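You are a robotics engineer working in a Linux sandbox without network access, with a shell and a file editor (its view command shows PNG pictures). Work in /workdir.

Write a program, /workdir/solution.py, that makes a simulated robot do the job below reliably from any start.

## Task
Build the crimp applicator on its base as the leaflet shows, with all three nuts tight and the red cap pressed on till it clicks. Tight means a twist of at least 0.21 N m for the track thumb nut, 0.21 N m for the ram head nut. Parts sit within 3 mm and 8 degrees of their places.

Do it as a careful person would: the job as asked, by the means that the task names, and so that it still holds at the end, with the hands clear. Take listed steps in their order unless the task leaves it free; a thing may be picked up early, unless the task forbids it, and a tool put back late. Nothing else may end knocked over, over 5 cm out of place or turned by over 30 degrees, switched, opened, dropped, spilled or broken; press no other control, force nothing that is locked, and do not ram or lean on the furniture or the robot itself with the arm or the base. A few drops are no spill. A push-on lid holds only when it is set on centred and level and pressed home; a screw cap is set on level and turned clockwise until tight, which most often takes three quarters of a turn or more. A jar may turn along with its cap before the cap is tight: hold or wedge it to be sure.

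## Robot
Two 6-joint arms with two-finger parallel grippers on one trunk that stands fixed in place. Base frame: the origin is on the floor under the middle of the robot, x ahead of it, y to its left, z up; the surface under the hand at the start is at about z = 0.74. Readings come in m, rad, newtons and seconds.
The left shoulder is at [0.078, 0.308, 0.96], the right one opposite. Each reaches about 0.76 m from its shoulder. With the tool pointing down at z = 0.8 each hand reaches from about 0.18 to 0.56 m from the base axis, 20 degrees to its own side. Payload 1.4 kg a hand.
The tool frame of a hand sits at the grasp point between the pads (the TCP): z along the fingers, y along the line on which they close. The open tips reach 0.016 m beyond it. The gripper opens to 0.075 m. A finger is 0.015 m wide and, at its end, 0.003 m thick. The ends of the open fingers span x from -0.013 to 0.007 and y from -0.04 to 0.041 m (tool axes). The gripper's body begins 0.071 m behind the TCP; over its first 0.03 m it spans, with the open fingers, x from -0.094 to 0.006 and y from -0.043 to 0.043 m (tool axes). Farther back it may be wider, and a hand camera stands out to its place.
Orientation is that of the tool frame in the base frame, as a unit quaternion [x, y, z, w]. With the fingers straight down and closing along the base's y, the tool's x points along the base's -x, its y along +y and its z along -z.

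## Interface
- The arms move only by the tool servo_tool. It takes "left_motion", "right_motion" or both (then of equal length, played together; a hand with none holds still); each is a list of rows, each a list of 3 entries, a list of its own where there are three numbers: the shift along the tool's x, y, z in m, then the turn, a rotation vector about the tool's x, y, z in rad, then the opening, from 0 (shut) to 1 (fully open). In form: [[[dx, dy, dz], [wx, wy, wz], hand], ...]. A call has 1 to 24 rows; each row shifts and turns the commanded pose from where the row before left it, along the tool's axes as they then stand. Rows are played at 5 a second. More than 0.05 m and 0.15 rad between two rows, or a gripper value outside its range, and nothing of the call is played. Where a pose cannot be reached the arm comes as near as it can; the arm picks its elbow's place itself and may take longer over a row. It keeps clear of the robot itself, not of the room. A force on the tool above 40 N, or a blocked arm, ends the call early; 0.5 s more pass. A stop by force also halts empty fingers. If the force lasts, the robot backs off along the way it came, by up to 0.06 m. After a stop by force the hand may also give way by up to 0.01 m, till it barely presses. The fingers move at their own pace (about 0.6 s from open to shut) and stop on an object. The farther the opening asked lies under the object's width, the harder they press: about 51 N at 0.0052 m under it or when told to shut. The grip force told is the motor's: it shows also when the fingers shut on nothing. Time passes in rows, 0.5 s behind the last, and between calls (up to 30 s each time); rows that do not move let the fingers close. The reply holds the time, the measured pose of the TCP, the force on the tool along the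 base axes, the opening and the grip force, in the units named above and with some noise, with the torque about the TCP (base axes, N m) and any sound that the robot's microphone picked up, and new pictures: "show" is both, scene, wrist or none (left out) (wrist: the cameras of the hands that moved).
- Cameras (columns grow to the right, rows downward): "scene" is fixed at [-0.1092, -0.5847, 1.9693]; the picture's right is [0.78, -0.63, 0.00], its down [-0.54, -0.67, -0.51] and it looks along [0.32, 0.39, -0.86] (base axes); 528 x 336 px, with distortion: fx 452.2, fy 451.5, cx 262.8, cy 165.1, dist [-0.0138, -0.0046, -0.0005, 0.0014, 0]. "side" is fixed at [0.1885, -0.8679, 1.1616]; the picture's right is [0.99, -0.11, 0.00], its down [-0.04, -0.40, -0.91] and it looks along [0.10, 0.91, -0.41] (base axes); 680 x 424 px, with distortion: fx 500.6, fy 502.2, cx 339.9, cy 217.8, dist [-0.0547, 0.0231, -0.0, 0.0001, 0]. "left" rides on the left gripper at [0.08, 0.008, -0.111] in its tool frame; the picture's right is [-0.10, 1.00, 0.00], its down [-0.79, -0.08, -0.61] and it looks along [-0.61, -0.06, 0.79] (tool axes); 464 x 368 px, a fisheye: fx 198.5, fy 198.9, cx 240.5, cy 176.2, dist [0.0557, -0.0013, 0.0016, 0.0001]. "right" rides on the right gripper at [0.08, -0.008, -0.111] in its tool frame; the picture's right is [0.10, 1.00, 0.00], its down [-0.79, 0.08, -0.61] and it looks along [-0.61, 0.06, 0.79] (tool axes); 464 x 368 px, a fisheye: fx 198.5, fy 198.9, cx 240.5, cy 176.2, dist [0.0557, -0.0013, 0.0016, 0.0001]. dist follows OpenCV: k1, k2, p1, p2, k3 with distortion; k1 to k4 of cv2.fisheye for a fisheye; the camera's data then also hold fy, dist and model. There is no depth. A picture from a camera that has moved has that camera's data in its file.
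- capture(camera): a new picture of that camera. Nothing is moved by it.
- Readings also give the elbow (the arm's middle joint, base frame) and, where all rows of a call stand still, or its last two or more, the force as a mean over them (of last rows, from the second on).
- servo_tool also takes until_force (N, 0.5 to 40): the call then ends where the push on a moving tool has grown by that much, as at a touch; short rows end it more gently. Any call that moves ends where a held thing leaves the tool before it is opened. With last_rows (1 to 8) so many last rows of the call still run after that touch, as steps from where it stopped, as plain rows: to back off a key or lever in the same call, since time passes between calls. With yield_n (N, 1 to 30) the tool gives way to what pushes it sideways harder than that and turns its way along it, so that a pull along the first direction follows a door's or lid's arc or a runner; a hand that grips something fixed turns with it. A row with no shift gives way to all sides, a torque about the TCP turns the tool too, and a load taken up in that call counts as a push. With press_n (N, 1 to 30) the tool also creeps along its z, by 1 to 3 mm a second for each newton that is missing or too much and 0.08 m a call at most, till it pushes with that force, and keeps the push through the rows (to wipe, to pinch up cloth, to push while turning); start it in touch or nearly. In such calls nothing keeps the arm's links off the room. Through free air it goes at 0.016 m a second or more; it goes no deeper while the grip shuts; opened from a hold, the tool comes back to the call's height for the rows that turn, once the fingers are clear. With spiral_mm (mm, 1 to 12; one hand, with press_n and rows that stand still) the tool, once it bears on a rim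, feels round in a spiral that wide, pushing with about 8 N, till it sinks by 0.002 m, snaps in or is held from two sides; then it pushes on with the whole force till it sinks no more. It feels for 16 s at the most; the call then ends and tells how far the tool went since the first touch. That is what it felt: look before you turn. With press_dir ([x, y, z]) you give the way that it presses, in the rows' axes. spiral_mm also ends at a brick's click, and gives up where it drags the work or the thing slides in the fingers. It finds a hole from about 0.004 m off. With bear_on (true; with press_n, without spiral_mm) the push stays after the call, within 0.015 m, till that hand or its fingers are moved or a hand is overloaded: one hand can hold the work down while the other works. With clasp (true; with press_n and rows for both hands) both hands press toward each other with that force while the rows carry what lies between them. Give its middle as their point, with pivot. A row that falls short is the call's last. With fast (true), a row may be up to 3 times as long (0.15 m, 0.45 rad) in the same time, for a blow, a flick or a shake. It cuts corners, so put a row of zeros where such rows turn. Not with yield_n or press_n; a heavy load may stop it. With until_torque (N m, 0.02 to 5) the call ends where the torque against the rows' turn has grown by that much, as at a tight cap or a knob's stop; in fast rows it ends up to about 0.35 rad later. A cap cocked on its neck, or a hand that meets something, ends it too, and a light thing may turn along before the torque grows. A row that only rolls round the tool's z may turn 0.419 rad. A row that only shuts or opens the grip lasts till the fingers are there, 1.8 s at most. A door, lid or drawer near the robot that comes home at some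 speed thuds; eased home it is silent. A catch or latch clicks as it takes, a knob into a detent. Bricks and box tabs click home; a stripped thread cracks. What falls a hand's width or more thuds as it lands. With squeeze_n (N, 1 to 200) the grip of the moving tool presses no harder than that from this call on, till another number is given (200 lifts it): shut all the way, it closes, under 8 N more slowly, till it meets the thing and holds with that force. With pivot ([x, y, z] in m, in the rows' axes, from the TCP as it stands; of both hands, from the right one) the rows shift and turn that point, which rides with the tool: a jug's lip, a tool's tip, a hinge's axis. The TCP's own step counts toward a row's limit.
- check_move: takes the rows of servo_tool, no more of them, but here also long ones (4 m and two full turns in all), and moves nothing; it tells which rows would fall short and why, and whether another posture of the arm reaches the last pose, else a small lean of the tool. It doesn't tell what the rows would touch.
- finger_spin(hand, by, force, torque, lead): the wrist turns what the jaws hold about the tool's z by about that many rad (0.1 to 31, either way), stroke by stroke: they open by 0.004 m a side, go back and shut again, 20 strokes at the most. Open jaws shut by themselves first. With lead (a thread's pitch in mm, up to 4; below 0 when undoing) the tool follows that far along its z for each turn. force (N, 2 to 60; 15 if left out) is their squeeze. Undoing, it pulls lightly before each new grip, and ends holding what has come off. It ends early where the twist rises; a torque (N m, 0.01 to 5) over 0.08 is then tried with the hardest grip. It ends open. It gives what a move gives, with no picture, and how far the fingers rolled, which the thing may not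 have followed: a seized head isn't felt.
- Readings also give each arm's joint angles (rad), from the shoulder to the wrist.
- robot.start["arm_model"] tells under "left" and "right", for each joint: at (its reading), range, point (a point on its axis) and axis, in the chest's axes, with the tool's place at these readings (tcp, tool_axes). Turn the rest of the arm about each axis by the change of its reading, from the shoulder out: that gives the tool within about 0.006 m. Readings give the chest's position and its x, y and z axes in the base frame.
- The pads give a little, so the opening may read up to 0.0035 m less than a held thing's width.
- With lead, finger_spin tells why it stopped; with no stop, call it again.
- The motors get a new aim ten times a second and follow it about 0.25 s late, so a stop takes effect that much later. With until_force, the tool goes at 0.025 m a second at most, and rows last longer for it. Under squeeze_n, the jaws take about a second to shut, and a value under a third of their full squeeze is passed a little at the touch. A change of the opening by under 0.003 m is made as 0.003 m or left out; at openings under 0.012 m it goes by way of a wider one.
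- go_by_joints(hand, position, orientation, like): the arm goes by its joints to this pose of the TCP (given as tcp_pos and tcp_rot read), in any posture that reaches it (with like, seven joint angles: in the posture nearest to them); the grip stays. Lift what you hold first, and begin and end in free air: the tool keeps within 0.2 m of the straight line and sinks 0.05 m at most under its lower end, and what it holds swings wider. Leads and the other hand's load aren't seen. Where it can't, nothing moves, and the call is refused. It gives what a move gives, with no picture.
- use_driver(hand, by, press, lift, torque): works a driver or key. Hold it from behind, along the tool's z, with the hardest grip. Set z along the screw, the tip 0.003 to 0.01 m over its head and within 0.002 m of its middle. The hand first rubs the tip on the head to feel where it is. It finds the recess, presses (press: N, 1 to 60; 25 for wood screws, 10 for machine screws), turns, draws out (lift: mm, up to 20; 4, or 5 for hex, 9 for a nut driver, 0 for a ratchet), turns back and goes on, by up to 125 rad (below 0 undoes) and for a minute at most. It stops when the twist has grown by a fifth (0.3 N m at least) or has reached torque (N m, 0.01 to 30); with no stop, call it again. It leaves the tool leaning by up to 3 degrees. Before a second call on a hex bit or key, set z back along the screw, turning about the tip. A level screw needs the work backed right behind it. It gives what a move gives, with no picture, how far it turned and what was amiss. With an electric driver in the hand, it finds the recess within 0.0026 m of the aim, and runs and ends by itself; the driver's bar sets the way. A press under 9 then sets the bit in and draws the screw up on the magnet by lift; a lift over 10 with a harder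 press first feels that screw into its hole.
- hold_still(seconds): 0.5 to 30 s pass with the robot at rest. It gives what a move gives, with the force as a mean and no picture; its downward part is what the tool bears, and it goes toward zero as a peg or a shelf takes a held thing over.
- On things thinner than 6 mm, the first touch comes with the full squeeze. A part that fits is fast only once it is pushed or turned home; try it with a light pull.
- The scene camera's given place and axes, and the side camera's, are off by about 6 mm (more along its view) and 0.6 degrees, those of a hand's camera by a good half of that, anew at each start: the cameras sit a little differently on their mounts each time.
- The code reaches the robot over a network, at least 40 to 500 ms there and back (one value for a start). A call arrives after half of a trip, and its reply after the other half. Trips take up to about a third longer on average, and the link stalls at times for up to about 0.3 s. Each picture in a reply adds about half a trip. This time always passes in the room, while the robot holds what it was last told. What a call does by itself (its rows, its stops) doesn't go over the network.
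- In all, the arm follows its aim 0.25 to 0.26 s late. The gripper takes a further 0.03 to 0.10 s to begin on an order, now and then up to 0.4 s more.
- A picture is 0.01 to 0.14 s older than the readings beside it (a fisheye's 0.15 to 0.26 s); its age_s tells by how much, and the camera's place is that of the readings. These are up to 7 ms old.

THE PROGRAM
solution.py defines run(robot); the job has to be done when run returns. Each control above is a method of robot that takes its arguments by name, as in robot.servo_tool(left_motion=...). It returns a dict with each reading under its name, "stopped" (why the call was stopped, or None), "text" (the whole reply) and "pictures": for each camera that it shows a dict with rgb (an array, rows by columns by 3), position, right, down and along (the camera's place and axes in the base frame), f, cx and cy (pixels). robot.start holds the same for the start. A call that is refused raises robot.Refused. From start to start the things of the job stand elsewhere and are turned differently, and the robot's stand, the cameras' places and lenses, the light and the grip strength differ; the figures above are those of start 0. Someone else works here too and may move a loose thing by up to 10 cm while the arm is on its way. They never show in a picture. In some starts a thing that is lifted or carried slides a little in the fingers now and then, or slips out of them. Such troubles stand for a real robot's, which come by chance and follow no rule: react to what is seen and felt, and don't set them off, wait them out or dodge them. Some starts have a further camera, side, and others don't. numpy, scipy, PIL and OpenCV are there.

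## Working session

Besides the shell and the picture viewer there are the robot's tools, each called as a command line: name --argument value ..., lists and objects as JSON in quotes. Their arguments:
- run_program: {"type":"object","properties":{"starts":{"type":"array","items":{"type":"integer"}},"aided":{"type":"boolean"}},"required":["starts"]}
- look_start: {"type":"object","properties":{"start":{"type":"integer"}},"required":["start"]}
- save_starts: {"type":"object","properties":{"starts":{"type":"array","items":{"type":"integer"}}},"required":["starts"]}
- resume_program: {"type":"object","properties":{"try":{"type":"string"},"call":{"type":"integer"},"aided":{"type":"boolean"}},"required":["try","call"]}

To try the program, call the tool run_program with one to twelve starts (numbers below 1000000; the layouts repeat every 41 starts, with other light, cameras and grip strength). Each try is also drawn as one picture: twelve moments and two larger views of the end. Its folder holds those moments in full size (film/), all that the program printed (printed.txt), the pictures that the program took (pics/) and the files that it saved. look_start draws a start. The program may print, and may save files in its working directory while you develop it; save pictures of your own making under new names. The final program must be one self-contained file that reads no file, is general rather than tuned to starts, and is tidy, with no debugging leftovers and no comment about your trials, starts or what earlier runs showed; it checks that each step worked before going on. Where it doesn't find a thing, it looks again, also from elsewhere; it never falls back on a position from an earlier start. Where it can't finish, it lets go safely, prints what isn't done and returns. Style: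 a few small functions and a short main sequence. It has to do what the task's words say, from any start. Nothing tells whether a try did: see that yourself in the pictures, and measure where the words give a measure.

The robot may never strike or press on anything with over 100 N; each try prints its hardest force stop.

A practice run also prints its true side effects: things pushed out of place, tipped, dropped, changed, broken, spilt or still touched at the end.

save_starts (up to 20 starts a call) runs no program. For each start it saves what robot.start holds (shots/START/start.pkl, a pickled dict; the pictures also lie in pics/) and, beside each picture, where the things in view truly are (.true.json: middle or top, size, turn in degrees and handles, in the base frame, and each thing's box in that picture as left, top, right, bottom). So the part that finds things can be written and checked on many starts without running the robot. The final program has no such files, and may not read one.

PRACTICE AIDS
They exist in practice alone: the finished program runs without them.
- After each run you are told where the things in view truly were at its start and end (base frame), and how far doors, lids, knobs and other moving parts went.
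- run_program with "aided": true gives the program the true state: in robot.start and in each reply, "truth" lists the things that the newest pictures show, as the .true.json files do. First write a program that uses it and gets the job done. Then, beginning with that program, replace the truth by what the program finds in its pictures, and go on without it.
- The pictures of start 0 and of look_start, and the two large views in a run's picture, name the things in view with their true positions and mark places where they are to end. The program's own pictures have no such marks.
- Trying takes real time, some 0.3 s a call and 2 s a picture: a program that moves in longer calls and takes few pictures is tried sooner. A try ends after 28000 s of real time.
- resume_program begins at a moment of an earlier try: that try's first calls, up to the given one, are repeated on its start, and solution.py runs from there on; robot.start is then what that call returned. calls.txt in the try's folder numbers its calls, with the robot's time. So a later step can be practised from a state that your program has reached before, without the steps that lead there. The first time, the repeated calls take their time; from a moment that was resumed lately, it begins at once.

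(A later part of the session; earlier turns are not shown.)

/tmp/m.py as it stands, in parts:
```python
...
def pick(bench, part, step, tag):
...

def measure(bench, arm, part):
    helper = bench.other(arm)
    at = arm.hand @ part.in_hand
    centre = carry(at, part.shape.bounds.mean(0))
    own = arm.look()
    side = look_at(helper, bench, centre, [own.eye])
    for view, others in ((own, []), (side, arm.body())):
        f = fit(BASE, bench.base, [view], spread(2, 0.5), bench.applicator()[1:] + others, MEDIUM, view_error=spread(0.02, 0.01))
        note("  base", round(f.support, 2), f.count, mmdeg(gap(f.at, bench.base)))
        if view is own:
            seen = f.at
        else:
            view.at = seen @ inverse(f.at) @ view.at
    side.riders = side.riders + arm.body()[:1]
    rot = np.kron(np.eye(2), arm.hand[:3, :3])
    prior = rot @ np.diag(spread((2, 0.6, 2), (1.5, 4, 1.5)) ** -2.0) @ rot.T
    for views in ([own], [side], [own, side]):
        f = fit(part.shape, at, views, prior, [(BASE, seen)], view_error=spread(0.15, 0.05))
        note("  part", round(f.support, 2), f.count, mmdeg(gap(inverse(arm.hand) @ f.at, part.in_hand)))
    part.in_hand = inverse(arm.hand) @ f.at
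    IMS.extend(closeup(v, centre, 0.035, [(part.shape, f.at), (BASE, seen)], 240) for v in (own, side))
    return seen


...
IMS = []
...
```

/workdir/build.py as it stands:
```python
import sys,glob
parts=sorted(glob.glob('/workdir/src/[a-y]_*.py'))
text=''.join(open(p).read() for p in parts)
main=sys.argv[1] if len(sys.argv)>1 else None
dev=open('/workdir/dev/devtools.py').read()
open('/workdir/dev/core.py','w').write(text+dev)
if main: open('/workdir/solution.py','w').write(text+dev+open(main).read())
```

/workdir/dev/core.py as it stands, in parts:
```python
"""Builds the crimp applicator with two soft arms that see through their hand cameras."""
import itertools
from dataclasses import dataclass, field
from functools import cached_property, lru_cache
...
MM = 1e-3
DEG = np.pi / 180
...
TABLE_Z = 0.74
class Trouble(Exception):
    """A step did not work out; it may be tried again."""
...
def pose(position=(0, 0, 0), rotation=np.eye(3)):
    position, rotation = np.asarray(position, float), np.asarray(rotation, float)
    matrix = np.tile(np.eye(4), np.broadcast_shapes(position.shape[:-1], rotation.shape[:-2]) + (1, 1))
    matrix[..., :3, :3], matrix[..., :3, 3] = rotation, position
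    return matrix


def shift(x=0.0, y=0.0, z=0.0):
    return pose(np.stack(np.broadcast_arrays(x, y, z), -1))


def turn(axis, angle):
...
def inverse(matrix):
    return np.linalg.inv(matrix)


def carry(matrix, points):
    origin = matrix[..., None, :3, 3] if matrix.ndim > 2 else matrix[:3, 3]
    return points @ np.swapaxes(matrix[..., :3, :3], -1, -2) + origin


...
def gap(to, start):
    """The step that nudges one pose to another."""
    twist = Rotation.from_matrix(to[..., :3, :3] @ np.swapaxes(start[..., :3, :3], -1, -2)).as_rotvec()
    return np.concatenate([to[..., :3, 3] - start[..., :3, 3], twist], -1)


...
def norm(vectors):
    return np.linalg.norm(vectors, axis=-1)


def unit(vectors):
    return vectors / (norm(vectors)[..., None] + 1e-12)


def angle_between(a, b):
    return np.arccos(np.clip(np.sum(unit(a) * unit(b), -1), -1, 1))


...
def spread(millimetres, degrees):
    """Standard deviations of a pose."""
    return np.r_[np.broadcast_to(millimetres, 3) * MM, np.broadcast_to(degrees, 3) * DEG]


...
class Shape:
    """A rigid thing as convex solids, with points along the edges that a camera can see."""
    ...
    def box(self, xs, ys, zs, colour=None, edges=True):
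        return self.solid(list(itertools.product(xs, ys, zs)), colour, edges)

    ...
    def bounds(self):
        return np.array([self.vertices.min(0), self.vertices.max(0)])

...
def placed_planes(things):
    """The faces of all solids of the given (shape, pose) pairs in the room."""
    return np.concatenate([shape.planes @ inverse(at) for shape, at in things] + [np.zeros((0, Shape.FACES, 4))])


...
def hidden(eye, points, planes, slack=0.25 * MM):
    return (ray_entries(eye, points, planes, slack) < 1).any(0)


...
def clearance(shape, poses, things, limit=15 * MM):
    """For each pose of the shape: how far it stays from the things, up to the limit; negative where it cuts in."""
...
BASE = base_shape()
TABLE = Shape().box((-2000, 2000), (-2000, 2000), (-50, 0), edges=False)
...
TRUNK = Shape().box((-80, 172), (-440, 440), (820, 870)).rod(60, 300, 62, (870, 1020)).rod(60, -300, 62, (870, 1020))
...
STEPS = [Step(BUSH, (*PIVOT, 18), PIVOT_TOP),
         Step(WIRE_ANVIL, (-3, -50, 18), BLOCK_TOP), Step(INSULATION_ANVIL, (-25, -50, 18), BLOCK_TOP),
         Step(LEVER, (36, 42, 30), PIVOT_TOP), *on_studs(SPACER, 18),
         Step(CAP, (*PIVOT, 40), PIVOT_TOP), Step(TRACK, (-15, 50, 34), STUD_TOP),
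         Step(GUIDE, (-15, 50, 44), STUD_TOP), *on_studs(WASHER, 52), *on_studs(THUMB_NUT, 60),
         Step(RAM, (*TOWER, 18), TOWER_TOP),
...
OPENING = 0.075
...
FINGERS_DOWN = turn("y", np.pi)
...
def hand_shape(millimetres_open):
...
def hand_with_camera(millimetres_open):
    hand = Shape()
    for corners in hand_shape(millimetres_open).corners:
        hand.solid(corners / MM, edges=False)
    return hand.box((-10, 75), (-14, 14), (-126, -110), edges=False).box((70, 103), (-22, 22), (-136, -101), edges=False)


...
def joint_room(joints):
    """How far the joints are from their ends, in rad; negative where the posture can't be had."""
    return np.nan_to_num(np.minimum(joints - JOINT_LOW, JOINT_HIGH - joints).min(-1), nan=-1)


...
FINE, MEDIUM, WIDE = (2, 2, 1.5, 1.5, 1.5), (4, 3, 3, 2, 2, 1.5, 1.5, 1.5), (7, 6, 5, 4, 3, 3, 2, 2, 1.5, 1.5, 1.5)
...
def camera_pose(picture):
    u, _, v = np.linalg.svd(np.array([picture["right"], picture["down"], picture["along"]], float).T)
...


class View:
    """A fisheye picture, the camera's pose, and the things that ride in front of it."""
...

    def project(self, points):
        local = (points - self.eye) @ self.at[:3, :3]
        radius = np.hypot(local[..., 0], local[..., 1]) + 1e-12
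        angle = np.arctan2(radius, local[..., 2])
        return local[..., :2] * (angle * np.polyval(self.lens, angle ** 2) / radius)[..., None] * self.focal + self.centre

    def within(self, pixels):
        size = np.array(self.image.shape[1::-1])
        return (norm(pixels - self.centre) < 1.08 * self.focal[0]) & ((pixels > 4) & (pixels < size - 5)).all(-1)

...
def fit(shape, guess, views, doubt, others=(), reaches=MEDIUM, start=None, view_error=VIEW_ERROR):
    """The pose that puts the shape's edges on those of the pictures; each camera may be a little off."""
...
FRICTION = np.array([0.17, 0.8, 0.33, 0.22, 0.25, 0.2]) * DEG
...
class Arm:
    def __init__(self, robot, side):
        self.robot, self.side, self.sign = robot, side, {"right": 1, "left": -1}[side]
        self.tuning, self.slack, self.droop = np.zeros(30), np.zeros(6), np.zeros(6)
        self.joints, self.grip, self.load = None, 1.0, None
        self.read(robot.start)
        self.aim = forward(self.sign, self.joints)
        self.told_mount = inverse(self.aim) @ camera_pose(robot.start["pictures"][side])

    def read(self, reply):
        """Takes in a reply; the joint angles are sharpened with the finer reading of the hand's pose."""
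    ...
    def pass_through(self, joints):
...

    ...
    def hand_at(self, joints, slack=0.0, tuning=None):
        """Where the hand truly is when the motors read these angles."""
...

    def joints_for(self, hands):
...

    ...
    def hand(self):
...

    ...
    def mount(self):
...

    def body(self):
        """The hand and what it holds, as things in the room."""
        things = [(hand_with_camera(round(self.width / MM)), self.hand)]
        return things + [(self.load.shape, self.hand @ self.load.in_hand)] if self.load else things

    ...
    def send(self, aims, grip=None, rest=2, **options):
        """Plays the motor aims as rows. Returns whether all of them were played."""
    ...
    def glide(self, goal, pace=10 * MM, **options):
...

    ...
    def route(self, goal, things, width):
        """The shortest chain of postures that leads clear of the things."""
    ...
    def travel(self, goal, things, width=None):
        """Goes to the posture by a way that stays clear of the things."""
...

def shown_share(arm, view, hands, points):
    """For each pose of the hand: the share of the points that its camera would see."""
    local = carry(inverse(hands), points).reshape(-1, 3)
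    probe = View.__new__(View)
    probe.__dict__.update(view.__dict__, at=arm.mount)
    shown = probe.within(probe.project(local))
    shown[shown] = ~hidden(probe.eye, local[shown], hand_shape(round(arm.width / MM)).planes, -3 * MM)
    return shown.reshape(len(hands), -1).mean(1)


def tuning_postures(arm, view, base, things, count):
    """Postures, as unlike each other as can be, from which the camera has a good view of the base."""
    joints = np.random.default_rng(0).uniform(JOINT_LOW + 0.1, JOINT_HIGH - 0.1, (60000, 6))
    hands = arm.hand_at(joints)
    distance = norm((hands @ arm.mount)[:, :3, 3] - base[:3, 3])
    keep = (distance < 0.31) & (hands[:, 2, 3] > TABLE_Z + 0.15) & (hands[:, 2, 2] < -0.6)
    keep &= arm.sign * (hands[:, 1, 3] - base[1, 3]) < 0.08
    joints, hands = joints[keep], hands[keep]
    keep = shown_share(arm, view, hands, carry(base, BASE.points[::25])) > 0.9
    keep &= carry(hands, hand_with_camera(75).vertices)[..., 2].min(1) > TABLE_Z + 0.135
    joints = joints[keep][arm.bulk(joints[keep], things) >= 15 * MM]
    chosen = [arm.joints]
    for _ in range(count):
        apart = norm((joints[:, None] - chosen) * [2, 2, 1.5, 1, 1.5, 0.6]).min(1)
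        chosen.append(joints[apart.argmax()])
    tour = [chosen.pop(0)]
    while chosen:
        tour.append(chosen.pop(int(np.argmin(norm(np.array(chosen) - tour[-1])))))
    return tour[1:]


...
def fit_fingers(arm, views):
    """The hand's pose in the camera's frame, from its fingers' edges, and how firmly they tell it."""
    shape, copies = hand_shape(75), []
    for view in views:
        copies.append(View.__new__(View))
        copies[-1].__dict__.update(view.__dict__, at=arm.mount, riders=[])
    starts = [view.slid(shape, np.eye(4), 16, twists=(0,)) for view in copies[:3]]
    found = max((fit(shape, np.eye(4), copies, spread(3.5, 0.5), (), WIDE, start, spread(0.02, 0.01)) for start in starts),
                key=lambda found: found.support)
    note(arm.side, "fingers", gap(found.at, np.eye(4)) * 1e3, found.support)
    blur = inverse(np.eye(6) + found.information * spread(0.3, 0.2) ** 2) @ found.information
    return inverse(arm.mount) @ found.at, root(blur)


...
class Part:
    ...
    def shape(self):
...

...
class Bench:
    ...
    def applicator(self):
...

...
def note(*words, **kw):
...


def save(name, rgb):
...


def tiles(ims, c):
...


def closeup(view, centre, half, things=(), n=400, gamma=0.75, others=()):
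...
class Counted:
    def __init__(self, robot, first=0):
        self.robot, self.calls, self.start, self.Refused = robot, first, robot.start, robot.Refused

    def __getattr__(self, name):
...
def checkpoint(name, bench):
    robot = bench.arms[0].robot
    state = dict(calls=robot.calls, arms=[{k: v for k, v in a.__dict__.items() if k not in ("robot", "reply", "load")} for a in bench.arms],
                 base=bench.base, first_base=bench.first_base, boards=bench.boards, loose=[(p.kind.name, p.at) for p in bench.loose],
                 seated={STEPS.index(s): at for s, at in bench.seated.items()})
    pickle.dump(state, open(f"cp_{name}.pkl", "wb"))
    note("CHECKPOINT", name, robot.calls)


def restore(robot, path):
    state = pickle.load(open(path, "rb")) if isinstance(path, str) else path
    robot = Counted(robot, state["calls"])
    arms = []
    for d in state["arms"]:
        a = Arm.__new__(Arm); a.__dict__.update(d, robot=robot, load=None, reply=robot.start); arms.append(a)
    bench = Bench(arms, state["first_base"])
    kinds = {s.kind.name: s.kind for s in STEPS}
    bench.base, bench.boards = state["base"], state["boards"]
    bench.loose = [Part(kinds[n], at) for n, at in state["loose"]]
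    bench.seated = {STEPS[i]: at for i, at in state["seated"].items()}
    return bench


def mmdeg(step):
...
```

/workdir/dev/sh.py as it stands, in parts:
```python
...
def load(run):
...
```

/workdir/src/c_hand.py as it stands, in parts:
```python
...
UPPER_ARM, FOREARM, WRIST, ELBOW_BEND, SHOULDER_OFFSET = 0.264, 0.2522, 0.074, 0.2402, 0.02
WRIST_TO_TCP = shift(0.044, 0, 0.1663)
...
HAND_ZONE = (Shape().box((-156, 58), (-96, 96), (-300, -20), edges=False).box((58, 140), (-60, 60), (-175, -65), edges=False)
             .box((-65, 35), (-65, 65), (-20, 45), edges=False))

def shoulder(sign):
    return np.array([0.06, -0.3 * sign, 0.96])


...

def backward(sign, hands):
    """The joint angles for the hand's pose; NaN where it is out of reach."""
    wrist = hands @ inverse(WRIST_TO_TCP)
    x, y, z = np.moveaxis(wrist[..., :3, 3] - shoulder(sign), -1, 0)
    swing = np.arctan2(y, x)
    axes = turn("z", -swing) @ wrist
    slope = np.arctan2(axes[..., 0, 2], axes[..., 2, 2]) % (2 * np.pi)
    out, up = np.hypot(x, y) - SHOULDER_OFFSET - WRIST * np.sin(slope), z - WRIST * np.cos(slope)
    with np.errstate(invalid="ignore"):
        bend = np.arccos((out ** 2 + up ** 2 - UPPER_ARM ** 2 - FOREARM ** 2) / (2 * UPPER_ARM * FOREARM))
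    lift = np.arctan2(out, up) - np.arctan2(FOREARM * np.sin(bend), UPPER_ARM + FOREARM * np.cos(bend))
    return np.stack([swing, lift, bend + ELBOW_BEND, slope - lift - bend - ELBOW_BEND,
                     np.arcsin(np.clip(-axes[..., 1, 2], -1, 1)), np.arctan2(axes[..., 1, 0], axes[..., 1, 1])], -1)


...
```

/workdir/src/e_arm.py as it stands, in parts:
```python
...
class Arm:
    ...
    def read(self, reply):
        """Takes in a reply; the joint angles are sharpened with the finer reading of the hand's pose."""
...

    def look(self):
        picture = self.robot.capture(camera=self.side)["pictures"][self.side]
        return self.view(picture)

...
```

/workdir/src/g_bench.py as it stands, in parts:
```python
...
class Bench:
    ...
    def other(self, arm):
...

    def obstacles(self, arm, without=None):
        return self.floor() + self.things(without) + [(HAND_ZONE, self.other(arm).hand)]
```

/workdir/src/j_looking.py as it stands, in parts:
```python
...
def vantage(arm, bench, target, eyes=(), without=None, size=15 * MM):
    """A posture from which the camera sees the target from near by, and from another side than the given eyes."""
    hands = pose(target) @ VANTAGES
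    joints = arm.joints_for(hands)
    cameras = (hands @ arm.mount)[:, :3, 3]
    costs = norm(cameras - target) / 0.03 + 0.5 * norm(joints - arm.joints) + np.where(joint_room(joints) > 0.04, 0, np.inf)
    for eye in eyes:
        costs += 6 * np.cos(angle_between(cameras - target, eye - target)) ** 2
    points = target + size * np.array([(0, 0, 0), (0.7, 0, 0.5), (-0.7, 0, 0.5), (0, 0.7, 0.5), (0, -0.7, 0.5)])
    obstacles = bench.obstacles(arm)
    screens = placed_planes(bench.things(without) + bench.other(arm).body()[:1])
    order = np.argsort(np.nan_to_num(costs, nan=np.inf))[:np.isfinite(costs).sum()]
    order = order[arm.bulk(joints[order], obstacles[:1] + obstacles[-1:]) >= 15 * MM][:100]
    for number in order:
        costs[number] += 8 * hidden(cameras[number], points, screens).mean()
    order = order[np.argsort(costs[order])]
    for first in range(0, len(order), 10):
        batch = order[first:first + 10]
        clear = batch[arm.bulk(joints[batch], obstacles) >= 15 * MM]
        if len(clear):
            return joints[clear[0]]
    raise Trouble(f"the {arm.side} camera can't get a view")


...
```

View /workdir/v/a.png

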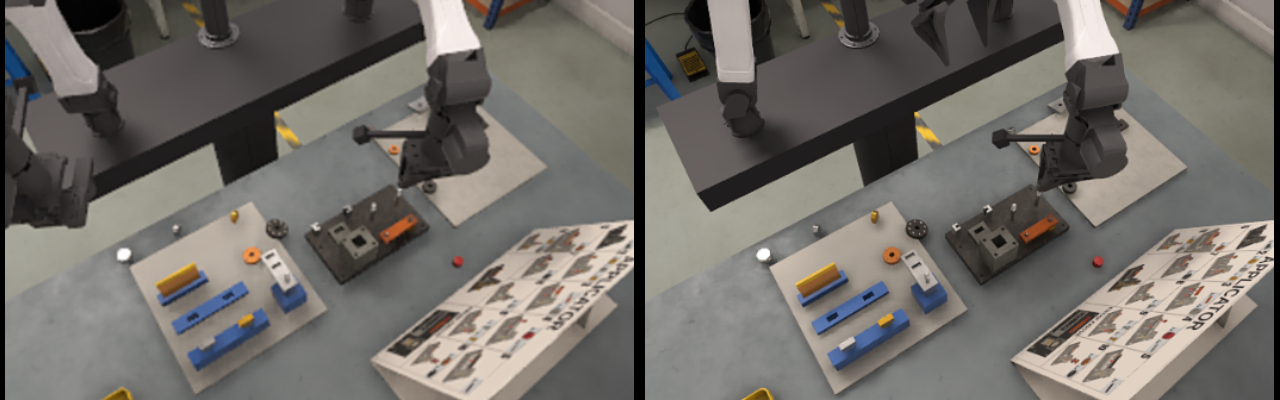

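```bash
cd /workdir; python - <<'E'
s=open('src/c_hand.py').read()
s=s.replace('''

def shoulder(sign):''','''LINK_ZONE = Shape().box((-90, 90), (-85, 85), (-60, 320), edges=False)


def shoulder(sign):''')
s=s.replace('''def backward(sign, hands):''','''def links(sign, joints):
    """The poses of the upper arm and the forearm, with z along them."""
    upper = pose(shoulder(sign)) @ turn("z", joints[0]) @ shift(SHOULDER_OFFSET) @ turn("y", joints[1])
    return upper, upper @ shift(z=UPPER_ARM) @ turn("y", joints[2] - ELBOW_BEND)


def backward(sign, hands):''')
open('src/c_hand.py','w').write(s)
s=open('src/g_bench.py').read()
s=s.replace("[(HAND_ZONE, self.other(arm).hand)]","self.other(arm).zones()")
open('src/g_bench.py','w').write(s)
s=open('src/e_arm.py').read()
s=s.replace('''    def look(self):''','''    def zones(self):
        return [(LINK_ZONE, at) for at in links(self.sign, self.joints)] + [(HAND_ZONE, self.hand)]

    def look(self):''')
open('src/e_arm.py','w').write(s)
s=open('src/j_looking.py').read()
s=s.replace("obstacles[:1] + obstacles[-1:]","obstacles[:1] + obstacles[-3:]")
s=s.replace('''    for eye in eyes:''','''    wrists = (hands @ inverse(WRIST_TO_TCP))[:, 1, 3]
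    other_wrist = (bench.other(arm).hand @ inverse(WRIST_TO_TCP))[1, 3]
    costs[arm.sign * (other_wrist - wrists) < 0.12] = np.inf
    for eye in eyes:''')
open('src/j_looking.py','w').write(s)
E
cat dev/common3.py dev/x5.py > /tmp/m.py; python build.py /tmp/m.py
```

```text
(no output)
```

resume_program --try "016_start37" --call 111 --aided true

```text
start 37: the program crashed; ended at 239 s after 15 calls; force stops 0; side effects: ap spacer0 is still touched; picture: runs/022_start37/film.png
truly, at the start (base frame, m): applicator base middle [0.485, 0.02, 0.778], turned -90.0 degrees; track spacer middle [0.335, 0.26, 0.756], turned -90.0 degrees; drag washer middle [0.397, 0.243, 0.752], turned 79.0 degrees; track spacer middle [0.291, 0.175, 0.752], turned -166.0 degrees; drag washer middle [0.359, 0.185, 0.752], turned -70.0 degrees; feed track middle [0.292, 0.355, 0.751], turned 90.0 degrees; strip guide middle [0.41, 0.355, 0.752], turned -90.0 degrees; pivot bush middle [0.532, 0.205, 0.754], turned 174.0 degrees; feed lever middle [0.504, 0.34, 0.753], turned 4.0 degrees; applicator ram middle [0.486, -0.175, 0.8], turned -90.0 degrees; wire anvil middle [0.321, -0.177, 0.761], turned -50.0 degrees; wire crimper middle [0.527, -0.265, 0.779], turned -90.0 degrees; insulation anvil middle [0.282, -0.282, 0.753], turned 137.0 degrees; insulation crimper middle [0.527, -0.335, 0.779], turned -90.0 degrees; wire dial middle [0.384, -0.122, 0.751], turned -105.0 degrees; insulation dial middle [0.408, -0.19, 0.753], turned 18.0 degrees
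truly, at the end (base frame, m): applicator base middle [0.485, 0.02, 0.778], turned -90.0 degrees; track spacer middle [0.471, 0.103, 0.827], turned -1.0 degrees; drag washer middle [0.397, 0.243, 0.752], turned 79.0 degrees; track spacer middle [0.291, 0.175, 0.752], turned -166.0 degrees; drag washer middle [0.359, 0.185, 0.752], turned -70.0 degrees; feed track middle [0.292, 0.355, 0.751], turned 90.0 degrees; strip guide middle [0.41, 0.355, 0.752], turned -90.0 degrees; pivot bush middle [0.521, 0.09, 0.764], turned 166.0 degrees; feed lever middle [0.521, 0.062, 0.775], turned -90.0 degrees; applicator ram middle [0.486, -0.175, 0.8], turned -90.0 degrees; wire anvil middle [0.321, -0.177, 0.761], turned -50.0 degrees; wire crimper middle [0.527, -0.265, 0.779], turned -90.0 degrees; insulation anvil middle [0.282, -0.282, 0.753], turned 137.0 degrees; insulation crimper middle [0.527, -0.335, 0.779], turned -90.0 degrees; wire dial middle [0.384, -0.122, 0.751], turned -105.0 degrees; insulation dial middle [0.408, -0.19, 0.753], turned 18.0 degrees
Traceback (most recent call last):
  File "solution.py", line 1393, in run
    base = measure(bench, arm, part)
  File "solution.py", line 1330, in measure
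    side = look_at(helper, bench, centre, [own.eye])
  File "solution.py", line 1152, in look_at
    arm.travel(vantage(arm, bench, target, eyes, without, size), bench.obstacles(arm))
               ~~~~~~~^^^^^^^^^^^^^^^^^^^^^^^^^^^^^^^^^^^^^^^^^
  File "solution.py", line 1148, in vantage
    raise Trouble(f"the {arm.side} camera can't get a view")
<run_path>.Trouble: the right camera can't get a view
```

```bash
cd /workdir; cut -c1-700 $(ls -d runs/* | tail -1)/log.txt
```

```text
   5 track spacer left cost 1.033593187232856 pinch 0 depth 1 tilt 0.0
  14   fit 0.4976611374665307 151 [-1.24  0.46 -0.45  1.05 -1.5  -0.04]
  14   pre [ 1.28  0.67  2.19 -0.4  -0.38  0.05]
  15   at [ 0.2   0.06  0.81  0.01 -0.11  0.02] width 29.6
  16   shut [-0.36  0.25 -0.02  0.14  0.18 -0.  ] width 18.7 19.8 56.1
  17   held fit 0.5560826803044469 48 [-0.86  0.11 -1.09 -0.   -2.06 -0.01] [-0.52 -0.02 -0.02  0.02 -0.23 -0.01]
```

```bash
cd /workdir; python - <<'E'
s=open('src/d_vision.py').read()
s=s.replace('''    def project(self, points):''','''    def moved(self, at, riders=()):
        view = copy.copy(self)
        view.at, view.riders = at, list(riders)
        return view

    def project(self, points):''')
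open('src/d_vision.py','w').write(s)
s=open('src/a_geometry.py').read()
s=s.replace('import itertools\n','import copy\nimport itertools\n')
open('src/a_geometry.py','w').write(s)
s=open('src/e_arm.py').read()
s=s.replace('''        self.told_mount = inverse(self.aim) @ camera_pose(robot.start["pictures"][side])
''','''        self.told_mount = inverse(self.aim) @ camera_pose(robot.start["pictures"][side])
        self.sight = View(robot.start["pictures"][side], self.told_mount)
''')
s=s.replace('''    def body(self):''','''    def would_see(self, hands, points):
        """For each pose of the open hand and each point: whether the camera would have it in its picture."""
        local, sight = carry(inverse(hands), points).reshape(-1, 3), self.sight.moved(self.mount)
        shown = sight.within(sight.project(local), 12)
        shown[shown] = ~hidden(sight.eye, local[shown], hand_shape(75).planes, -3 * MM)
        return shown.reshape(len(hands), -1)

    def body(self):''')
open('src/e_arm.py','w').write(s)
s=open('src/d_vision.py').read()
s=s.replace('''    def within(self, pixels):
        size = np.array(self.image.shape[1::-1])
        return (norm(pixels - self.centre) < 1.08 * self.focal[0]) & ((pixels > 4) & (pixels < size - 5)).all(-1)''','''    def within(self, pixels, rim=4):
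        size = np.array(self.image.shape[1::-1]) - 1
        return (norm(pixels - self.centre) < 1.1 * self.focal[0] - rim) & ((pixels > rim) & (pixels < size - rim)).all(-1)''')
open('src/d_vision.py','w').write(s)
s=open('src/f_calibrate.py').read()
i=s.index('def shown_share'); j=s.index('def tuning_postures')
s=s[:i]+s[j:]
s=s.replace('def tuning_postures(arm, view, base','def tuning_postures(arm, base').replace('tuning_postures(arm, view, base','tuning_postures(arm, base')
s=s.replace('shown_share(arm, view, hands, carry(base, BASE.points[::25])) > 0.9','arm.would_see(hands, carry(base, BASE.points[::25])).mean(1) > 0.9')
s=s.replace('''    shape, copies = hand_shape(75), []
    for view in views:
        copies.append(View.__new__(View))
        copies[-1].__dict__.update(view.__dict__, at=arm.mount, riders=[])
''','''    shape, copies = hand_shape(75), [view.moved(arm.mount) for view in views]
''')
open('src/f_calibrate.py','w').write(s)
s=open('dev/devtools.py').read()
s=s.replace('''("robot", "reply", "load")''','''("robot", "reply", "load", "sight")''')
s=s.replace('''reply=robot.start); arms.append(a)''','''reply=robot.start); arms.append(a)
        a.sight = View(state["pics"][a.side] if "pics" in state else pickle.load(open("/workdir/shots/37/start.pkl", "rb"))["pictures"][a.side], a.told_mount)''')
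s=s.replace('''    state = dict(calls=robot.calls,''','''    state = dict(calls=robot.calls, pics=getattr(robot, "pics", None) or {s: robot.start["pictures"][s] for s in ("left", "right")},''')
s=s.replace('''    robot = Counted(robot, state["calls"])
''','''    robot = Counted(robot, state["calls"])
    robot.pics = state.get("pics") or {s: pickle.load(open("/workdir/shots/37/start.pkl", "rb"))["pictures"][s] for s in ("left", "right")}
''')
s=s.replace('''        self.robot, self.calls, self.start, self.Refused = robot, first, robot.start, robot.Refused
''','''        self.robot, self.calls, self.start, self.Refused, self.pics = robot, first, robot.start, robot.Refused, None
''')
open('dev/devtools.py','w').write(s)
E
cat > src/j_looking.py <<'E'


# ---------------------------------------------------------------- taking a closer look

@lru_cache(None)
def lookouts(sign):
    """Many poses of the hand over the table, from which to choose where to look from."""
    low, high = (0.2, -0.62, 0.79, -2.6, -1.4, -0.4), (0.64, 0.62, 1.0, 2.6, 0.4, 0.4)
    x, y, z, yaw, pitch, roll = np.random.default_rng(0).uniform(low, high, (200000, 6)).T
    hands = shift(x, y, z) @ turn("z", yaw) @ turn("y", pitch) @ turn("x", roll) @ FINGERS_DOWN
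    hands = hands[joint_room(backward(sign, hands)) > 0.1]
    rooms = [clearance(hand_with_camera(75), batch, [(TABLE, shift(z=TABLE_Z)), (TRUNK, np.eye(4))], 0.03)
             for batch in np.array_split(hands, 40)]
    return hands[np.concatenate(rooms) >= 0.03]


def vantage(arm, bench, target, eyes=(), without=None, size=15 * MM):
    """A posture from which the camera sees the target from near by, and from another side than the given eyes."""
    hands, other = lookouts(arm.sign), bench.other(arm)
    wrists, other_wrist = (poses[..., 1, :] @ inverse(WRIST_TO_TCP)[:, 3] for poses in (hands, other.hand))
    rays = target - hands[:, :3] @ arm.mount[:, 3]
    ahead = np.sum(unit(rays) * (hands[:, :3, :3] @ arm.mount[:3, 2]), 1)
    costs = norm(rays) / 0.03 + 3 * (1 - ahead) + 3 * norm(hands[:, :3, 3] - arm.hand[:3, 3])
    costs += 0.3 * (3 - np.sum(hands[:, :3, :3] * arm.hand[:3, :3], (1, 2))) + 8 * np.maximum(unit(rays)[:, 2] + 0.5, 0)
    for eye in eyes:
        costs += 6 * np.cos(angle_between(rays, target - eye)) ** 2
    order = np.flatnonzero((ahead > 0.6) & (arm.sign * (other_wrist - wrists) > 0.12))
    order = order[np.argsort(costs[order])]
    points = target + size * np.array([(0, 0, 0), (0.8, 0, 0.5), (-0.8, 0, 0.5), (0, 0.8, 0.5), (0, -0.8, 0.5)])
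    obstacles, screens = bench.obstacles(arm), placed_planes(bench.things(without) + other.body()[:1])
    found = []
    for batch in np.split(order[:6000], range(150, min(len(order), 6000), 150)):
        batch = batch[arm.would_see(hands[batch], points).all(1)]
        for things in (obstacles[-3:], obstacles[:-3]):
            batch = batch[clearance(hand_with_camera(75), hands[batch], things, 18 * MM) >= 18 * MM]
        found += [(costs[i] + 10 * hidden(target - rays[i], points, screens).mean(), i) for i in batch]
        if len(found) > 60 or (found and len(batch) and min(found)[0] <= costs[batch[-1]]):
            break
    for _, i in sorted(found):
        if joint_room(arm.joints_for(hands[i])) > 0.02:
            return arm.joints_for(hands[i])
    raise Trouble(f"the {arm.side} camera can't get a view")


def look_at(arm, bench, target, eyes=(), without=None, size=15 * MM):
    arm.travel(vantage(arm, bench, target, eyes, without, size), bench.obstacles(arm), OPENING)
    return arm.look()
E
python build.py; cd dev; cat > t8.py <<'E'
from core import *
class R: start={}; Refused=Exception
b=restore(R,'/workdir/runs/016_start37/cp_3.pkl'); L,Rr=b.arms
t=time.time(); print(len(lookouts(1)),time.time()-t)
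for yaw in (-1.5,-0.6,0.3,0.9):
  for x,y in ((-15,80),(36,70),(-15,20)):
    H=b.base@shift(x*MM,y*MM,0.1)@turn('z',yaw)@turn('y',-0.2)@FINGERS_DOWN
    L.joints=L.joints_for(H)
    if np.isnan(L.joints).any(): continue
    t=time.time(); c=H[:3,3]-[0,0,0.012]; eye=(H@L.mount)[:3,3]
    q=vantage(Rr,b,c,[eye]); e=(Rr.hand_at(q)@Rr.mount)[:3,3]; t1=time.time()
    r=Rr.route(q,b.obstacles(Rr),0.075)
    print(yaw,x,y,'%.2f %.2f'%(t1-t,time.time()-t1),norm(e-c).round(3),(angle_between(e-c,eye-c)/DEG).round(),e-c,len(r))
E
python t8.py
```

```text
43553 3.9859912395477295
-1.5 -15 80 0.31 0.01 0.363 102.0 [ 0.04 -0.31  0.19] 2
-1.5 36 70 0.30 0.01 0.342 107.0 [-0.01 -0.31  0.15] 2
-1.5 -15 20 0.37 0.01 0.366 102.0 [-0.01 -0.31  0.19] 2
-0.6 -15 80 0.34 0.15 0.278 77.0 [-0.16 -0.2   0.1 ] 4
-0.6 36 70 0.29 0.04 0.251 63.0 [-0.15 -0.14  0.14] 3Traceback (most recent call last):
  File "/workdir/dev/t8.py", line 12, in <module>
    r=Rr.route(q,b.obstacles(Rr),0.075)
  File "/workdir/dev/core.py", line 832, in route
    raise Trouble(f"the {self.side} arm finds no clear way")
core.Trouble: the right arm finds no clear way
```

```bash
cd /workdir; python - <<'E'
s=open('dev/common3.py').read()
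i=s.index('def measure'); j=s.index('def put')
s=s[:i]+'''def measure(bench, arm, part):
    at = arm.hand @ part.in_hand
    centre = carry(at, part.shape.bounds.mean(0))
    own = arm.look()
    f = fit(BASE, bench.base, [own], spread(2, 0.5), bench.applicator()[1:], MEDIUM, view_error=spread(0.02, 0.01))
    note("  base", round(f.support, 2), f.count, mmdeg(gap(f.at, bench.base)))
    seen = f.at
    rot = np.kron(np.eye(2), arm.hand[:3, :3])
    prior = rot @ np.diag(spread((1.5, 0.4, 0.6), (0.7, 1, 0.7)) ** -2.0) @ rot.T
    f = fit(part.shape, at, [own], prior, [(BASE, seen)], view_error=spread(0.15, 0.05))
    note("  part", round(f.support, 2), f.count, mmdeg(gap(inverse(arm.hand) @ f.at, part.in_hand)))
    part.in_hand = inverse(arm.hand) @ f.at
    IMS.extend(closeup(v, centre, 0.035, [(part.shape, f.at), (BASE, seen)], 240) for v in (own,))
    return seen


'''+s[j:]
open('dev/common3.py','w').write(s)
E
cat dev/common3.py dev/x5.py > /tmp/m.py; python build.py /tmp/m.py
```

```text
(no output)
```

resume_program --try "016_start37" --call 111 --aided true

```text
start 37: the program ran to its end; ended at 469 s after 81 calls; force stops 0; side effects: ap spacer0 is still touched; picture: runs/023_start37/film.png
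truly, at the start (base frame, m): applicator base middle [0.485, 0.02, 0.778], turned -90.0 degrees; track spacer middle [0.335, 0.26, 0.756], turned -90.0 degrees; drag washer middle [0.397, 0.243, 0.752], turned 79.0 degrees; track spacer middle [0.291, 0.175, 0.752], turned -166.0 degrees; drag washer middle [0.359, 0.185, 0.752], turned -70.0 degrees; feed track middle [0.292, 0.355, 0.751], turned 90.0 degrees; strip guide middle [0.41, 0.355, 0.752], turned -90.0 degrees; pivot bush middle [0.532, 0.205, 0.754], turned 174.0 degrees; feed lever middle [0.504, 0.34, 0.753], turned 4.0 degrees; applicator ram middle [0.486, -0.175, 0.8], turned -90.0 degrees; wire anvil middle [0.321, -0.177, 0.761], turned -50.0 degrees; wire crimper middle [0.527, -0.265, 0.779], turned -90.0 degrees; insulation anvil middle [0.282, -0.282, 0.753], turned 137.0 degrees; insulation crimper middle [0.527, -0.335, 0.779], turned -90.0 degrees; wire dial middle [0.384, -0.122, 0.751], turned -105.0 degrees; insulation dial middle [0.408, -0.19, 0.753], turned 18.0 degrees
truly, at the end (base frame, m): applicator base middle [0.485, 0.02, 0.778], turned -90.0 degrees; track spacer middle [0.469, 0.101, 0.828], turned -3.0 degrees; drag washer middle [0.397, 0.243, 0.752], turned 79.0 degrees; track spacer middle [0.291, 0.175, 0.752], turned -166.0 degrees; drag washer middle [0.359, 0.185, 0.752], turned -70.0 degrees; feed track middle [0.292, 0.355, 0.751], turned 90.0 degrees; strip guide middle [0.41, 0.355, 0.752], turned -90.0 degrees; pivot bush middle [0.521, 0.09, 0.764], turned 166.0 degrees; feed lever middle [0.521, 0.062, 0.775], turned -90.0 degrees; applicator ram middle [0.486, -0.175, 0.8], turned -90.0 degrees; wire anvil middle [0.321, -0.177, 0.761], turned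 -50.0 degrees; wire crimper middle [0.527, -0.265, 0.779], turned -90.0 degrees; insulation anvil middle [0.282, -0.282, 0.753], turned 137.0 degrees; insulation crimper middle [0.527, -0.335, 0.779], turned -90.0 degrees; wire dial middle [0.384, -0.122, 0.751], turned -105.0 degrees; insulation dial middle [0.408, -0.19, 0.753], turned 18.0 degrees
```

```bash
cd /workdir; cut -c1-700 $(ls -d runs/* | tail -1)/log.txt
```

```text
   4 track spacer left cost 1.033593187232856 pinch 0 depth 1 tilt 0.0
  16   fit 0.43507189812409375 154 [-1.5   1.    1.34  0.92 -2.43 -0.  ]
  17   pre [ 2.53 -0.13  2.7  -0.32 -0.24 -0.1 ]
  18   at [-0.21  0.14 -1.23 -0.05  0.03 -0.07] width 29.6
  19   shut [-0.38  0.22 -1.32 -0.04  0.03 -0.07] width 18.7 19.8 56.0
  20   held fit 0.5905630458978652 48 [-0.79  0.21 -1.41 -0.01 -0.54 -0.06] [-0.47  0.08 -1.31 -0.05  0.   -0.06]
  25   base 0.5 455 [-1.45 -1.2   0.1  -0.13 -0.   -0.1 ]
  25   part 0.55 47 [-1.52  0.08 -0.22  0.15 -0.18  0.  ]
  25 joints [-0.37  0.88  1.12  1.17 -0.05 -1.42]
  43 True 
 [[ 0.08 -0.07 -0.1  -0.03  0.03  0.04 -0.07  0.  ]
 [-0.05  0.13  0.04  0.05  0.21  0.18  0.09  0.04]
 [ 0.52  0.36  0.25  0.22  0.18 -0.3   0.25  0.38]
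 [-0.21 -0.29 -0.17  0.01 -0.09  0.43 -0.14 -0.1 ]
 [-0.15 -0.12 -0.02 -0.13 -0.02  0.01 -0.02 -0.16]
 [ 0.17  0.01 -0.08  0.01  0.04  0.06  0.06 -0.04]
 [-1.09 -0.86 -0.86 -1.09 -0.74 -0.46 -1.05 -1.19]
 [ 1.64  0.15 -0.5   0.62  0.65  0.53 -0.06  1.01]
 [-1.94 -2.65 -1.37 -1.38 -2.38 -0.04 -1.77 -2.07]] 
mean [-0.02  0.09  0.23 -0.07 -0.07  0.03 -0.92  0.5  -1.7 ] sd [0.06 0.08 0.23 0.21 0.07 0.07 0.22 0.62 0.75]
  58 False 
 [[-0.02  0.06  0.12  0.01  0.07  0.01  0.01  0.04]
 [ 0.08  0.41  0.09  0.29  0.22 -0.01  0.49  0.23]
 [ 0.34  0.02  0.63  0.28  0.11  0.24 -0.33 -0.02]
 [ 0.03  0.03 -0.42  0.01 -0.02 -0.13  0.36  0.12]
 [ 0.01 -0.1  -0.09  0.    0.07 -0.23 -0.13 -0.02]
 [ 0.16  0.13  0.21  0.16  0.12  0.09  0.23  0.35]
 [-1.97 -0.65 -0.99 -1.85 -0.66 -0.31 -0.74 -0.84]
 [ 0.67  1.2   1.8   0.92  0.75  0.92  0.83  0.8 ]
 [-2.01 -3.29 -3.45 -3.41 -2.09 -1.13 -2.47 -1.66]] 
mean [ 0.04  0.22  0.16 -0.   -0.06  0.18 -1.    0.99 -2.44] sd [0.04 0.16 0.27 0.21 0.09 0.08 0.56 0.34 0.82]
  75 spiral from [0.41 0.63 4.22] to [  0.12  -0.3  -51.61] real 15.1 sim 21.0 None [-0.7, 1.7, 5.4] ['the left tool went since the first touch: [0.0002, 0.0001, 0.0002]']
  92 spiral from [ 2.05 -1.64  5.15] to [ 3.41 -3.35  1.18] real 12.4 sim 17.6 None [-2.4, 0.9, 5.0] ['the left tool went since the first touch: [0.0006, -0.0003, 0.0002]']
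 107 spiral from [ 0.04 -1.36  3.95] to [ 0.5  -2.84  1.03] real 12.3 sim 17.6 None [4.2, -0.2, 5.5] ['the left tool went since the first touch: [0.0006, -0.0002, 0.0002]']
 114 spiral from [0.02 1.69 3.34] to [  0.47   1.54 -51.16] real 3.8 sim 7.2 stopped in row 3 (left hand): it sank and bears again, or is held from two sides; the commanded pose is now the measured one [0.9, -0.4, 0.4] ['the left tool went since the first touch: [0.0005, 0.0003, -0.0376]', 'stopped in row 3 (left hand): it sank and bears again, or is held from two sides; the commanded pose is now the measured one']
 129 spiral from [ 2.04 -1.49  1.68] to [ 2.34 -2.56  0.64] real 10.8 sim 17.5 None [-1.0, 1.4, 5.4] ['the left tool went since the first touch: [0.0006, -0.0002, 0.0002]']
 143 spiral from [2.68 0.24 2.98] to [ 6.6  -3.07  1.02] real 10.8 sim 17.7 None [1.4, 0.0, 6.7] ['the left tool went since the first touch: [0.0006, -0.0002, 0.0002]']
 152 spiral from [-0.63  1.97  5.12] to [  0.49   1.1  -51.08] real 5.8 sim 8.1 stopped in row 3 (left hand): it sank and bears again, or is held from two sides; the commanded pose is now the measured one [0.1, 0.4, 0.0] ['the left tool went since the first touch: [0.001, -0.0007, -0.0526]', 'stopped in row 3 (left hand): it sank and bears again, or is held from two sides; the commanded pose is now the measured one']
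 156   base 0.5 496 [-0.09 -0.19  0.16 -0.03 -0.26  0.01]
 156   part 0.57 44 [-0.11  0.02 -0.05 -0.03 -0.4  -0.  ]
```

```bash
cd /workdir; cat > dev/x7.py <<'E'


def run(robot):
    bench = restore(robot, "/workdir/runs/016_start37/cp_3.pkl")
    robot = bench.arms[0].robot
    step = STEPS[4]
    part = [p for p in bench.loose if p.kind is step.kind][0]
    arm, m = pick(bench, part, step, 4)
    spin = part.kind.alike[m]
    def hand_for(base, height):
        return base @ shift(z=(height - step.place[2]) * MM) @ step.seat @ spin @ inverse(part.in_hand)
    arm.travel(arm.joints_for(hand_for(bench.base, step.entry + 22)), bench.obstacles(arm))
    arm.glide(hand_for(bench.base, step.entry + 10), pace=5 * MM)
    base = measure(bench, arm, part)
    point = (inverse(spin) if False else part.in_hand @ inverse(spin))[:3, 3]
    rng = np.random.default_rng(0)
    SH = np.array([0, 1, 0, 0, 0, 0])
    target = carry(hand_for(base, step.entry), point)
    def arc_miss():
        pts = carry(arm.hand_at(arm.joints + np.array([0, 0.01])[:, None] * SH, arm.slack), point[None])[:, 0]
        return pts[0] + (pts[1] - pts[0]) * (target[2] - pts[0, 2]) / (pts[1, 2] - pts[0, 2]) - target, pts[0, 2] - target[2]
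    for n in range(26):
        off = np.r_[rng.uniform(-2.2, 2.2, 2) * MM, 0] * (n > 5)
        q = arm.joints_for(pose(off) @ hand_for(base, step.entry))
        q = arm.joints_for(pose(off) @ hand_for(base, step.entry) @ inverse(arm.hand_at(q, 1.0)) @ arm.hand_at(q))
        up = q - 0.7 * DEG * SH
        t0 = time.time()
        arm.send(up + arm.droop + FRICTION * np.array([-2.5, -2.5, -0.5, 1, 1, 0])[:, None], rest=0)
        arm.pass_through(up - DEG)
        arm.read(arm.reply)
        err = arm.joints - up
        arm.droop = arm.droop - err * (0.8 if n == 0 else 0.4)
        pre, height = arc_miss()
        arm.send(q + arm.droop + SH * (FRICTION[1] + np.array([-0.5, 0, 0.4, 0.8])[:, None] * DEG), rest=1)
        arm.read(arm.reply)
        post = carry(arm.hand, point) - target
        note("err", err / DEG, "miss-off", (pre - off)[:2] / MM, "h %.1f" % (height / MM), "pre", pre[:2] / MM, "post", post / MM, "IN" if post[2] < -2.5 * MM else "", "%.1f" % (time.time() - t0))
        if post[2] < -1 * MM:
            arm.send([arm.joints_for(hand_for(base, step.entry + 5)) + arm.droop - SH * FRICTION], rest=0)
    measure(bench, arm, part)
    save("sheet.png", tiles(IMS, 6))
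E
cat dev/common3.py dev/x7.py > /tmp/m.py; python build.py /tmp/m.py
```

```text
(no output)
```

resume_program --try "016_start37" --call 111 --aided true

```text
start 37: the program ran to its end; ended at 350 s after 74 calls; force stops 0; side effects: ap spacer0 is still touched; picture: runs/024_start37/film.png
truly, at the start (base frame, m): applicator base middle [0.485, 0.02, 0.778], turned -90.0 degrees; track spacer middle [0.335, 0.26, 0.756], turned -90.0 degrees; drag washer middle [0.397, 0.243, 0.752], turned 79.0 degrees; track spacer middle [0.291, 0.175, 0.752], turned -166.0 degrees; drag washer middle [0.359, 0.185, 0.752], turned -70.0 degrees; feed track middle [0.292, 0.355, 0.751], turned 90.0 degrees; strip guide middle [0.41, 0.355, 0.752], turned -90.0 degrees; pivot bush middle [0.532, 0.205, 0.754], turned 174.0 degrees; feed lever middle [0.504, 0.34, 0.753], turned 4.0 degrees; applicator ram middle [0.486, -0.175, 0.8], turned -90.0 degrees; wire anvil middle [0.321, -0.177, 0.761], turned -50.0 degrees; wire crimper middle [0.527, -0.265, 0.779], turned -90.0 degrees; insulation anvil middle [0.282, -0.282, 0.753], turned 137.0 degrees; insulation crimper middle [0.527, -0.335, 0.779], turned -90.0 degrees; wire dial middle [0.384, -0.122, 0.751], turned -105.0 degrees; insulation dial middle [0.408, -0.19, 0.753], turned 18.0 degrees
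truly, at the end (base frame, m): applicator base middle [0.485, 0.02, 0.778], turned -90.0 degrees; track spacer middle [0.473, 0.098, 0.819], turned -1.0 degrees; drag washer middle [0.397, 0.243, 0.752], turned 79.0 degrees; track spacer middle [0.291, 0.175, 0.752], turned -166.0 degrees; drag washer middle [0.359, 0.185, 0.752], turned -70.0 degrees; feed track middle [0.292, 0.355, 0.751], turned 90.0 degrees; strip guide middle [0.41, 0.355, 0.752], turned -90.0 degrees; pivot bush middle [0.521, 0.09, 0.764], turned 166.0 degrees; feed lever middle [0.521, 0.062, 0.775], turned -90.0 degrees; applicator ram middle [0.486, -0.175, 0.8], turned -90.0 degrees; wire anvil middle [0.321, -0.177, 0.761], turned -50.0 degrees; wire crimper middle [0.527, -0.265, 0.779], turned -90.0 degrees; insulation anvil middle [0.282, -0.282, 0.753], turned 137.0 degrees; insulation crimper middle [0.527, -0.335, 0.779], turned -90.0 degrees; wire dial middle [0.384, -0.122, 0.751], turned -105.0 degrees; insulation dial middle [0.408, -0.19, 0.753], turned 18.0 degrees
```

```bash
cd /workdir; cut -c1-700 $(ls -d runs/* | tail -1)/log.txt | tail -30
```

```text
  24   base 0.49 461 [-1.07 -1.59  0.13 -0.11 -0.07 -0.1 ]
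  24   part 0.54 48 [-0.52  0.13 -0.12  0.09 -0.06  0.  ]
  26 err [-0.02 -0.19  0.03  0.03 -0.13 -0.15] miss-off [0.01 0.27] h 6.7 pre [0.01 0.27] post [ 0.83 -0.75  2.26]  1.9
  28 err [-0.16 -0.1   0.3  -0.22 -0.01 -0.11] miss-off [-0.73 -1.06] h 4.9 pre [-0.73 -1.06] post [ 0.46 -1.26  2.41]  1.9
  30 err [-0.11 -0.28  0.07  0.18 -0.05 -0.21] miss-off [-1.21 -0.36] h 7.3 pre [-1.21 -0.36] post [ 1.39 -1.56  2.23]  1.9
  32 err [-0.06 -0.04  0.09 -0.07  0.09  0.2 ] miss-off [-0.55 -0.59] h 5.4 pre [-0.55 -0.59] post [ 0.88 -1.41  2.15]  2.0
  34 err [ 0.03 -0.07  0.5  -0.16 -0.01 -0.13] miss-off [-1.    0.69] h 3.9 pre [-1.    0.69] post [ 0.83 -0.5   2.12]  2.0
  36 err [ 0.01 -0.25  0.05 -0.27 -0.    0.1 ] miss-off [ 0.96 -0.31] h 7.1 pre [ 0.96 -0.31] post [-0.68  0.73 -7.54] IN 1.9
  38 err [ 0.04  0.07 -0.03 -0.16  0.09  0.14] miss-off [ 0.74 -0.21] h 5.1 pre [ 2.31 -2.26] post [ 2.84 -2.83  2.42]  1.9
  40 err [-0.11  0.14 -0.19  0.11 -0.05  0.02] miss-off [-0.13 -0.75] h 5.1 pre [ 0.88 -2.17] post [ 1.85 -2.66  2.14]  1.9
  42 err [-0.05 -0.02  0.    0.05 -0.13 -0.22] miss-off [-0.08  0.02] h 5.5 pre [1.52 0.2 ] post [ 2.61 -0.78  1.89]  1.9
  44 err [ 0.13  0.34 -0.22  0.23  0.09  0.19] miss-off [0.1  0.77] h 3.8 pre [-0.78  0.43] post [ 1.05 -0.72  2.21]  2.0
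  46 err [ 0.14 -0.16  0.19 -0.08  0.08  0.1 ] miss-off [-0.01  0.94] h 6.0 pre [-2.09 -0.71] post [-0.62 -2.08  2.43]  2.1
  48 err [-0.13 -0.36  0.47 -0.4   0.06 -0.11] miss-off [-0.65 -1.1 ] h 6.2 pre [ 0.1  -0.45] post [ 1.12 -0.67  2.03]  1.9
  50 err [-0.04  0.11 -0.3   0.16  0.09  0.23] miss-off [ 0.05 -0.62] h 6.0 pre [ 0.55 -1.14] post [ 1.71 -1.4   2.36]  2.0
  52 err [-0.2   0.08  0.25 -0.51 -0.13 -0.27] miss-off [ 0.77 -1.69] h 3.6 pre [2.96 0.43] post [3.   1.11 1.94]  1.9
  54 err [ 0.06  0.15 -0.38  0.36 -0.05  0.  ] miss-off [0.26 0.64] h 5.9 pre [1.07 1.3 ] post [2.55 0.24 2.06]  1.9
  56 err [-0.02  0.18 -0.24  0.04  0.08  0.11] miss-off [ 0.45 -0.62] h 5.1 pre [ 1.28 -1.11] post [ 2.12 -1.03  2.06]  2.0
  58 err [ 0.02 -0.22  0.48 -0.22 -0.13 -0.03] miss-off [-0.66  0.86] h 5.0 pre [-2.26  1.84] post [-1.13  0.78 -6.94] IN 1.8
  60 err [ 0.07 -0.47  0.68 -0.34  0.1  -0.02] miss-off [-1.01  0.68] h 6.3 pre [-0.9  -0.15] post [-1.02  0.22 -7.76] IN 1.7
  62 err [-0.15  0.23 -0.42 -0.01 -0.03 -0.19] miss-off [ 1.24 -1.76] h 5.4 pre [ 1.18 -0.05] post [-0.51  1.05 -5.81] IN 1.8
  65 err [-0.02 -0.08 -0.06  0.07 -0.16 -0.13] miss-off [0.21 0.26] h 6.3 pre [ 2.12 -0.37] post [ 2.73 -0.96  1.93]  1.9
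  66 err [-0.1   0.09 -0.29  0.25 -0.12 -0.11] miss-off [-0.06 -0.46] h 5.9 pre [ 0.26 -1.24] post [ 1.98 -1.5   1.98]  1.9
  69 err [-0.11 -0.03  0.39 -0.38  0.    0.15] miss-off [-0.39 -0.74] h 4.0 pre [ 0.02 -1.46] post [ 0.78 -0.84  2.32]  2.2
  71 err [-0.11  0.13  0.34 -0.13  0.19 -0.17] miss-off [-1.35 -1.07] h 3.1 pre [-1.83  0.64] post [-0.74  2.18 -7.02] IN 2.3
  74 err [ 0.13 -0.18  0.19  0.08 -0.02  0.1 ] miss-off [-0.55  1.46] h 6.0 pre [-1.75  2.  ] post [-1.03  1.56 -7.68] IN 2.1
  76 err [ 0.01  0.12 -0.37  0.25  0.08  0.02] miss-off [ 0.31 -0.28] h 6.1 pre [-1.52  1.19] post [-0.59  1.28 -6.29] IN 1.9
  79 err [ 0.03  0.09  0.44 -0.61 -0.01  0.07] miss-off [ 0.98 -0.13] h 2.8 pre [ 2.24 -1.28] post [ 2.34 -1.37  2.08]  2.3
  80   base 0.5 454 [-0.98 -1.01 -0.26 -0.05 -0.08  0.03]
  80   part 0.62 47 [-0.07 -0.03  0.06  0.05 -0.15  0.  ]
```

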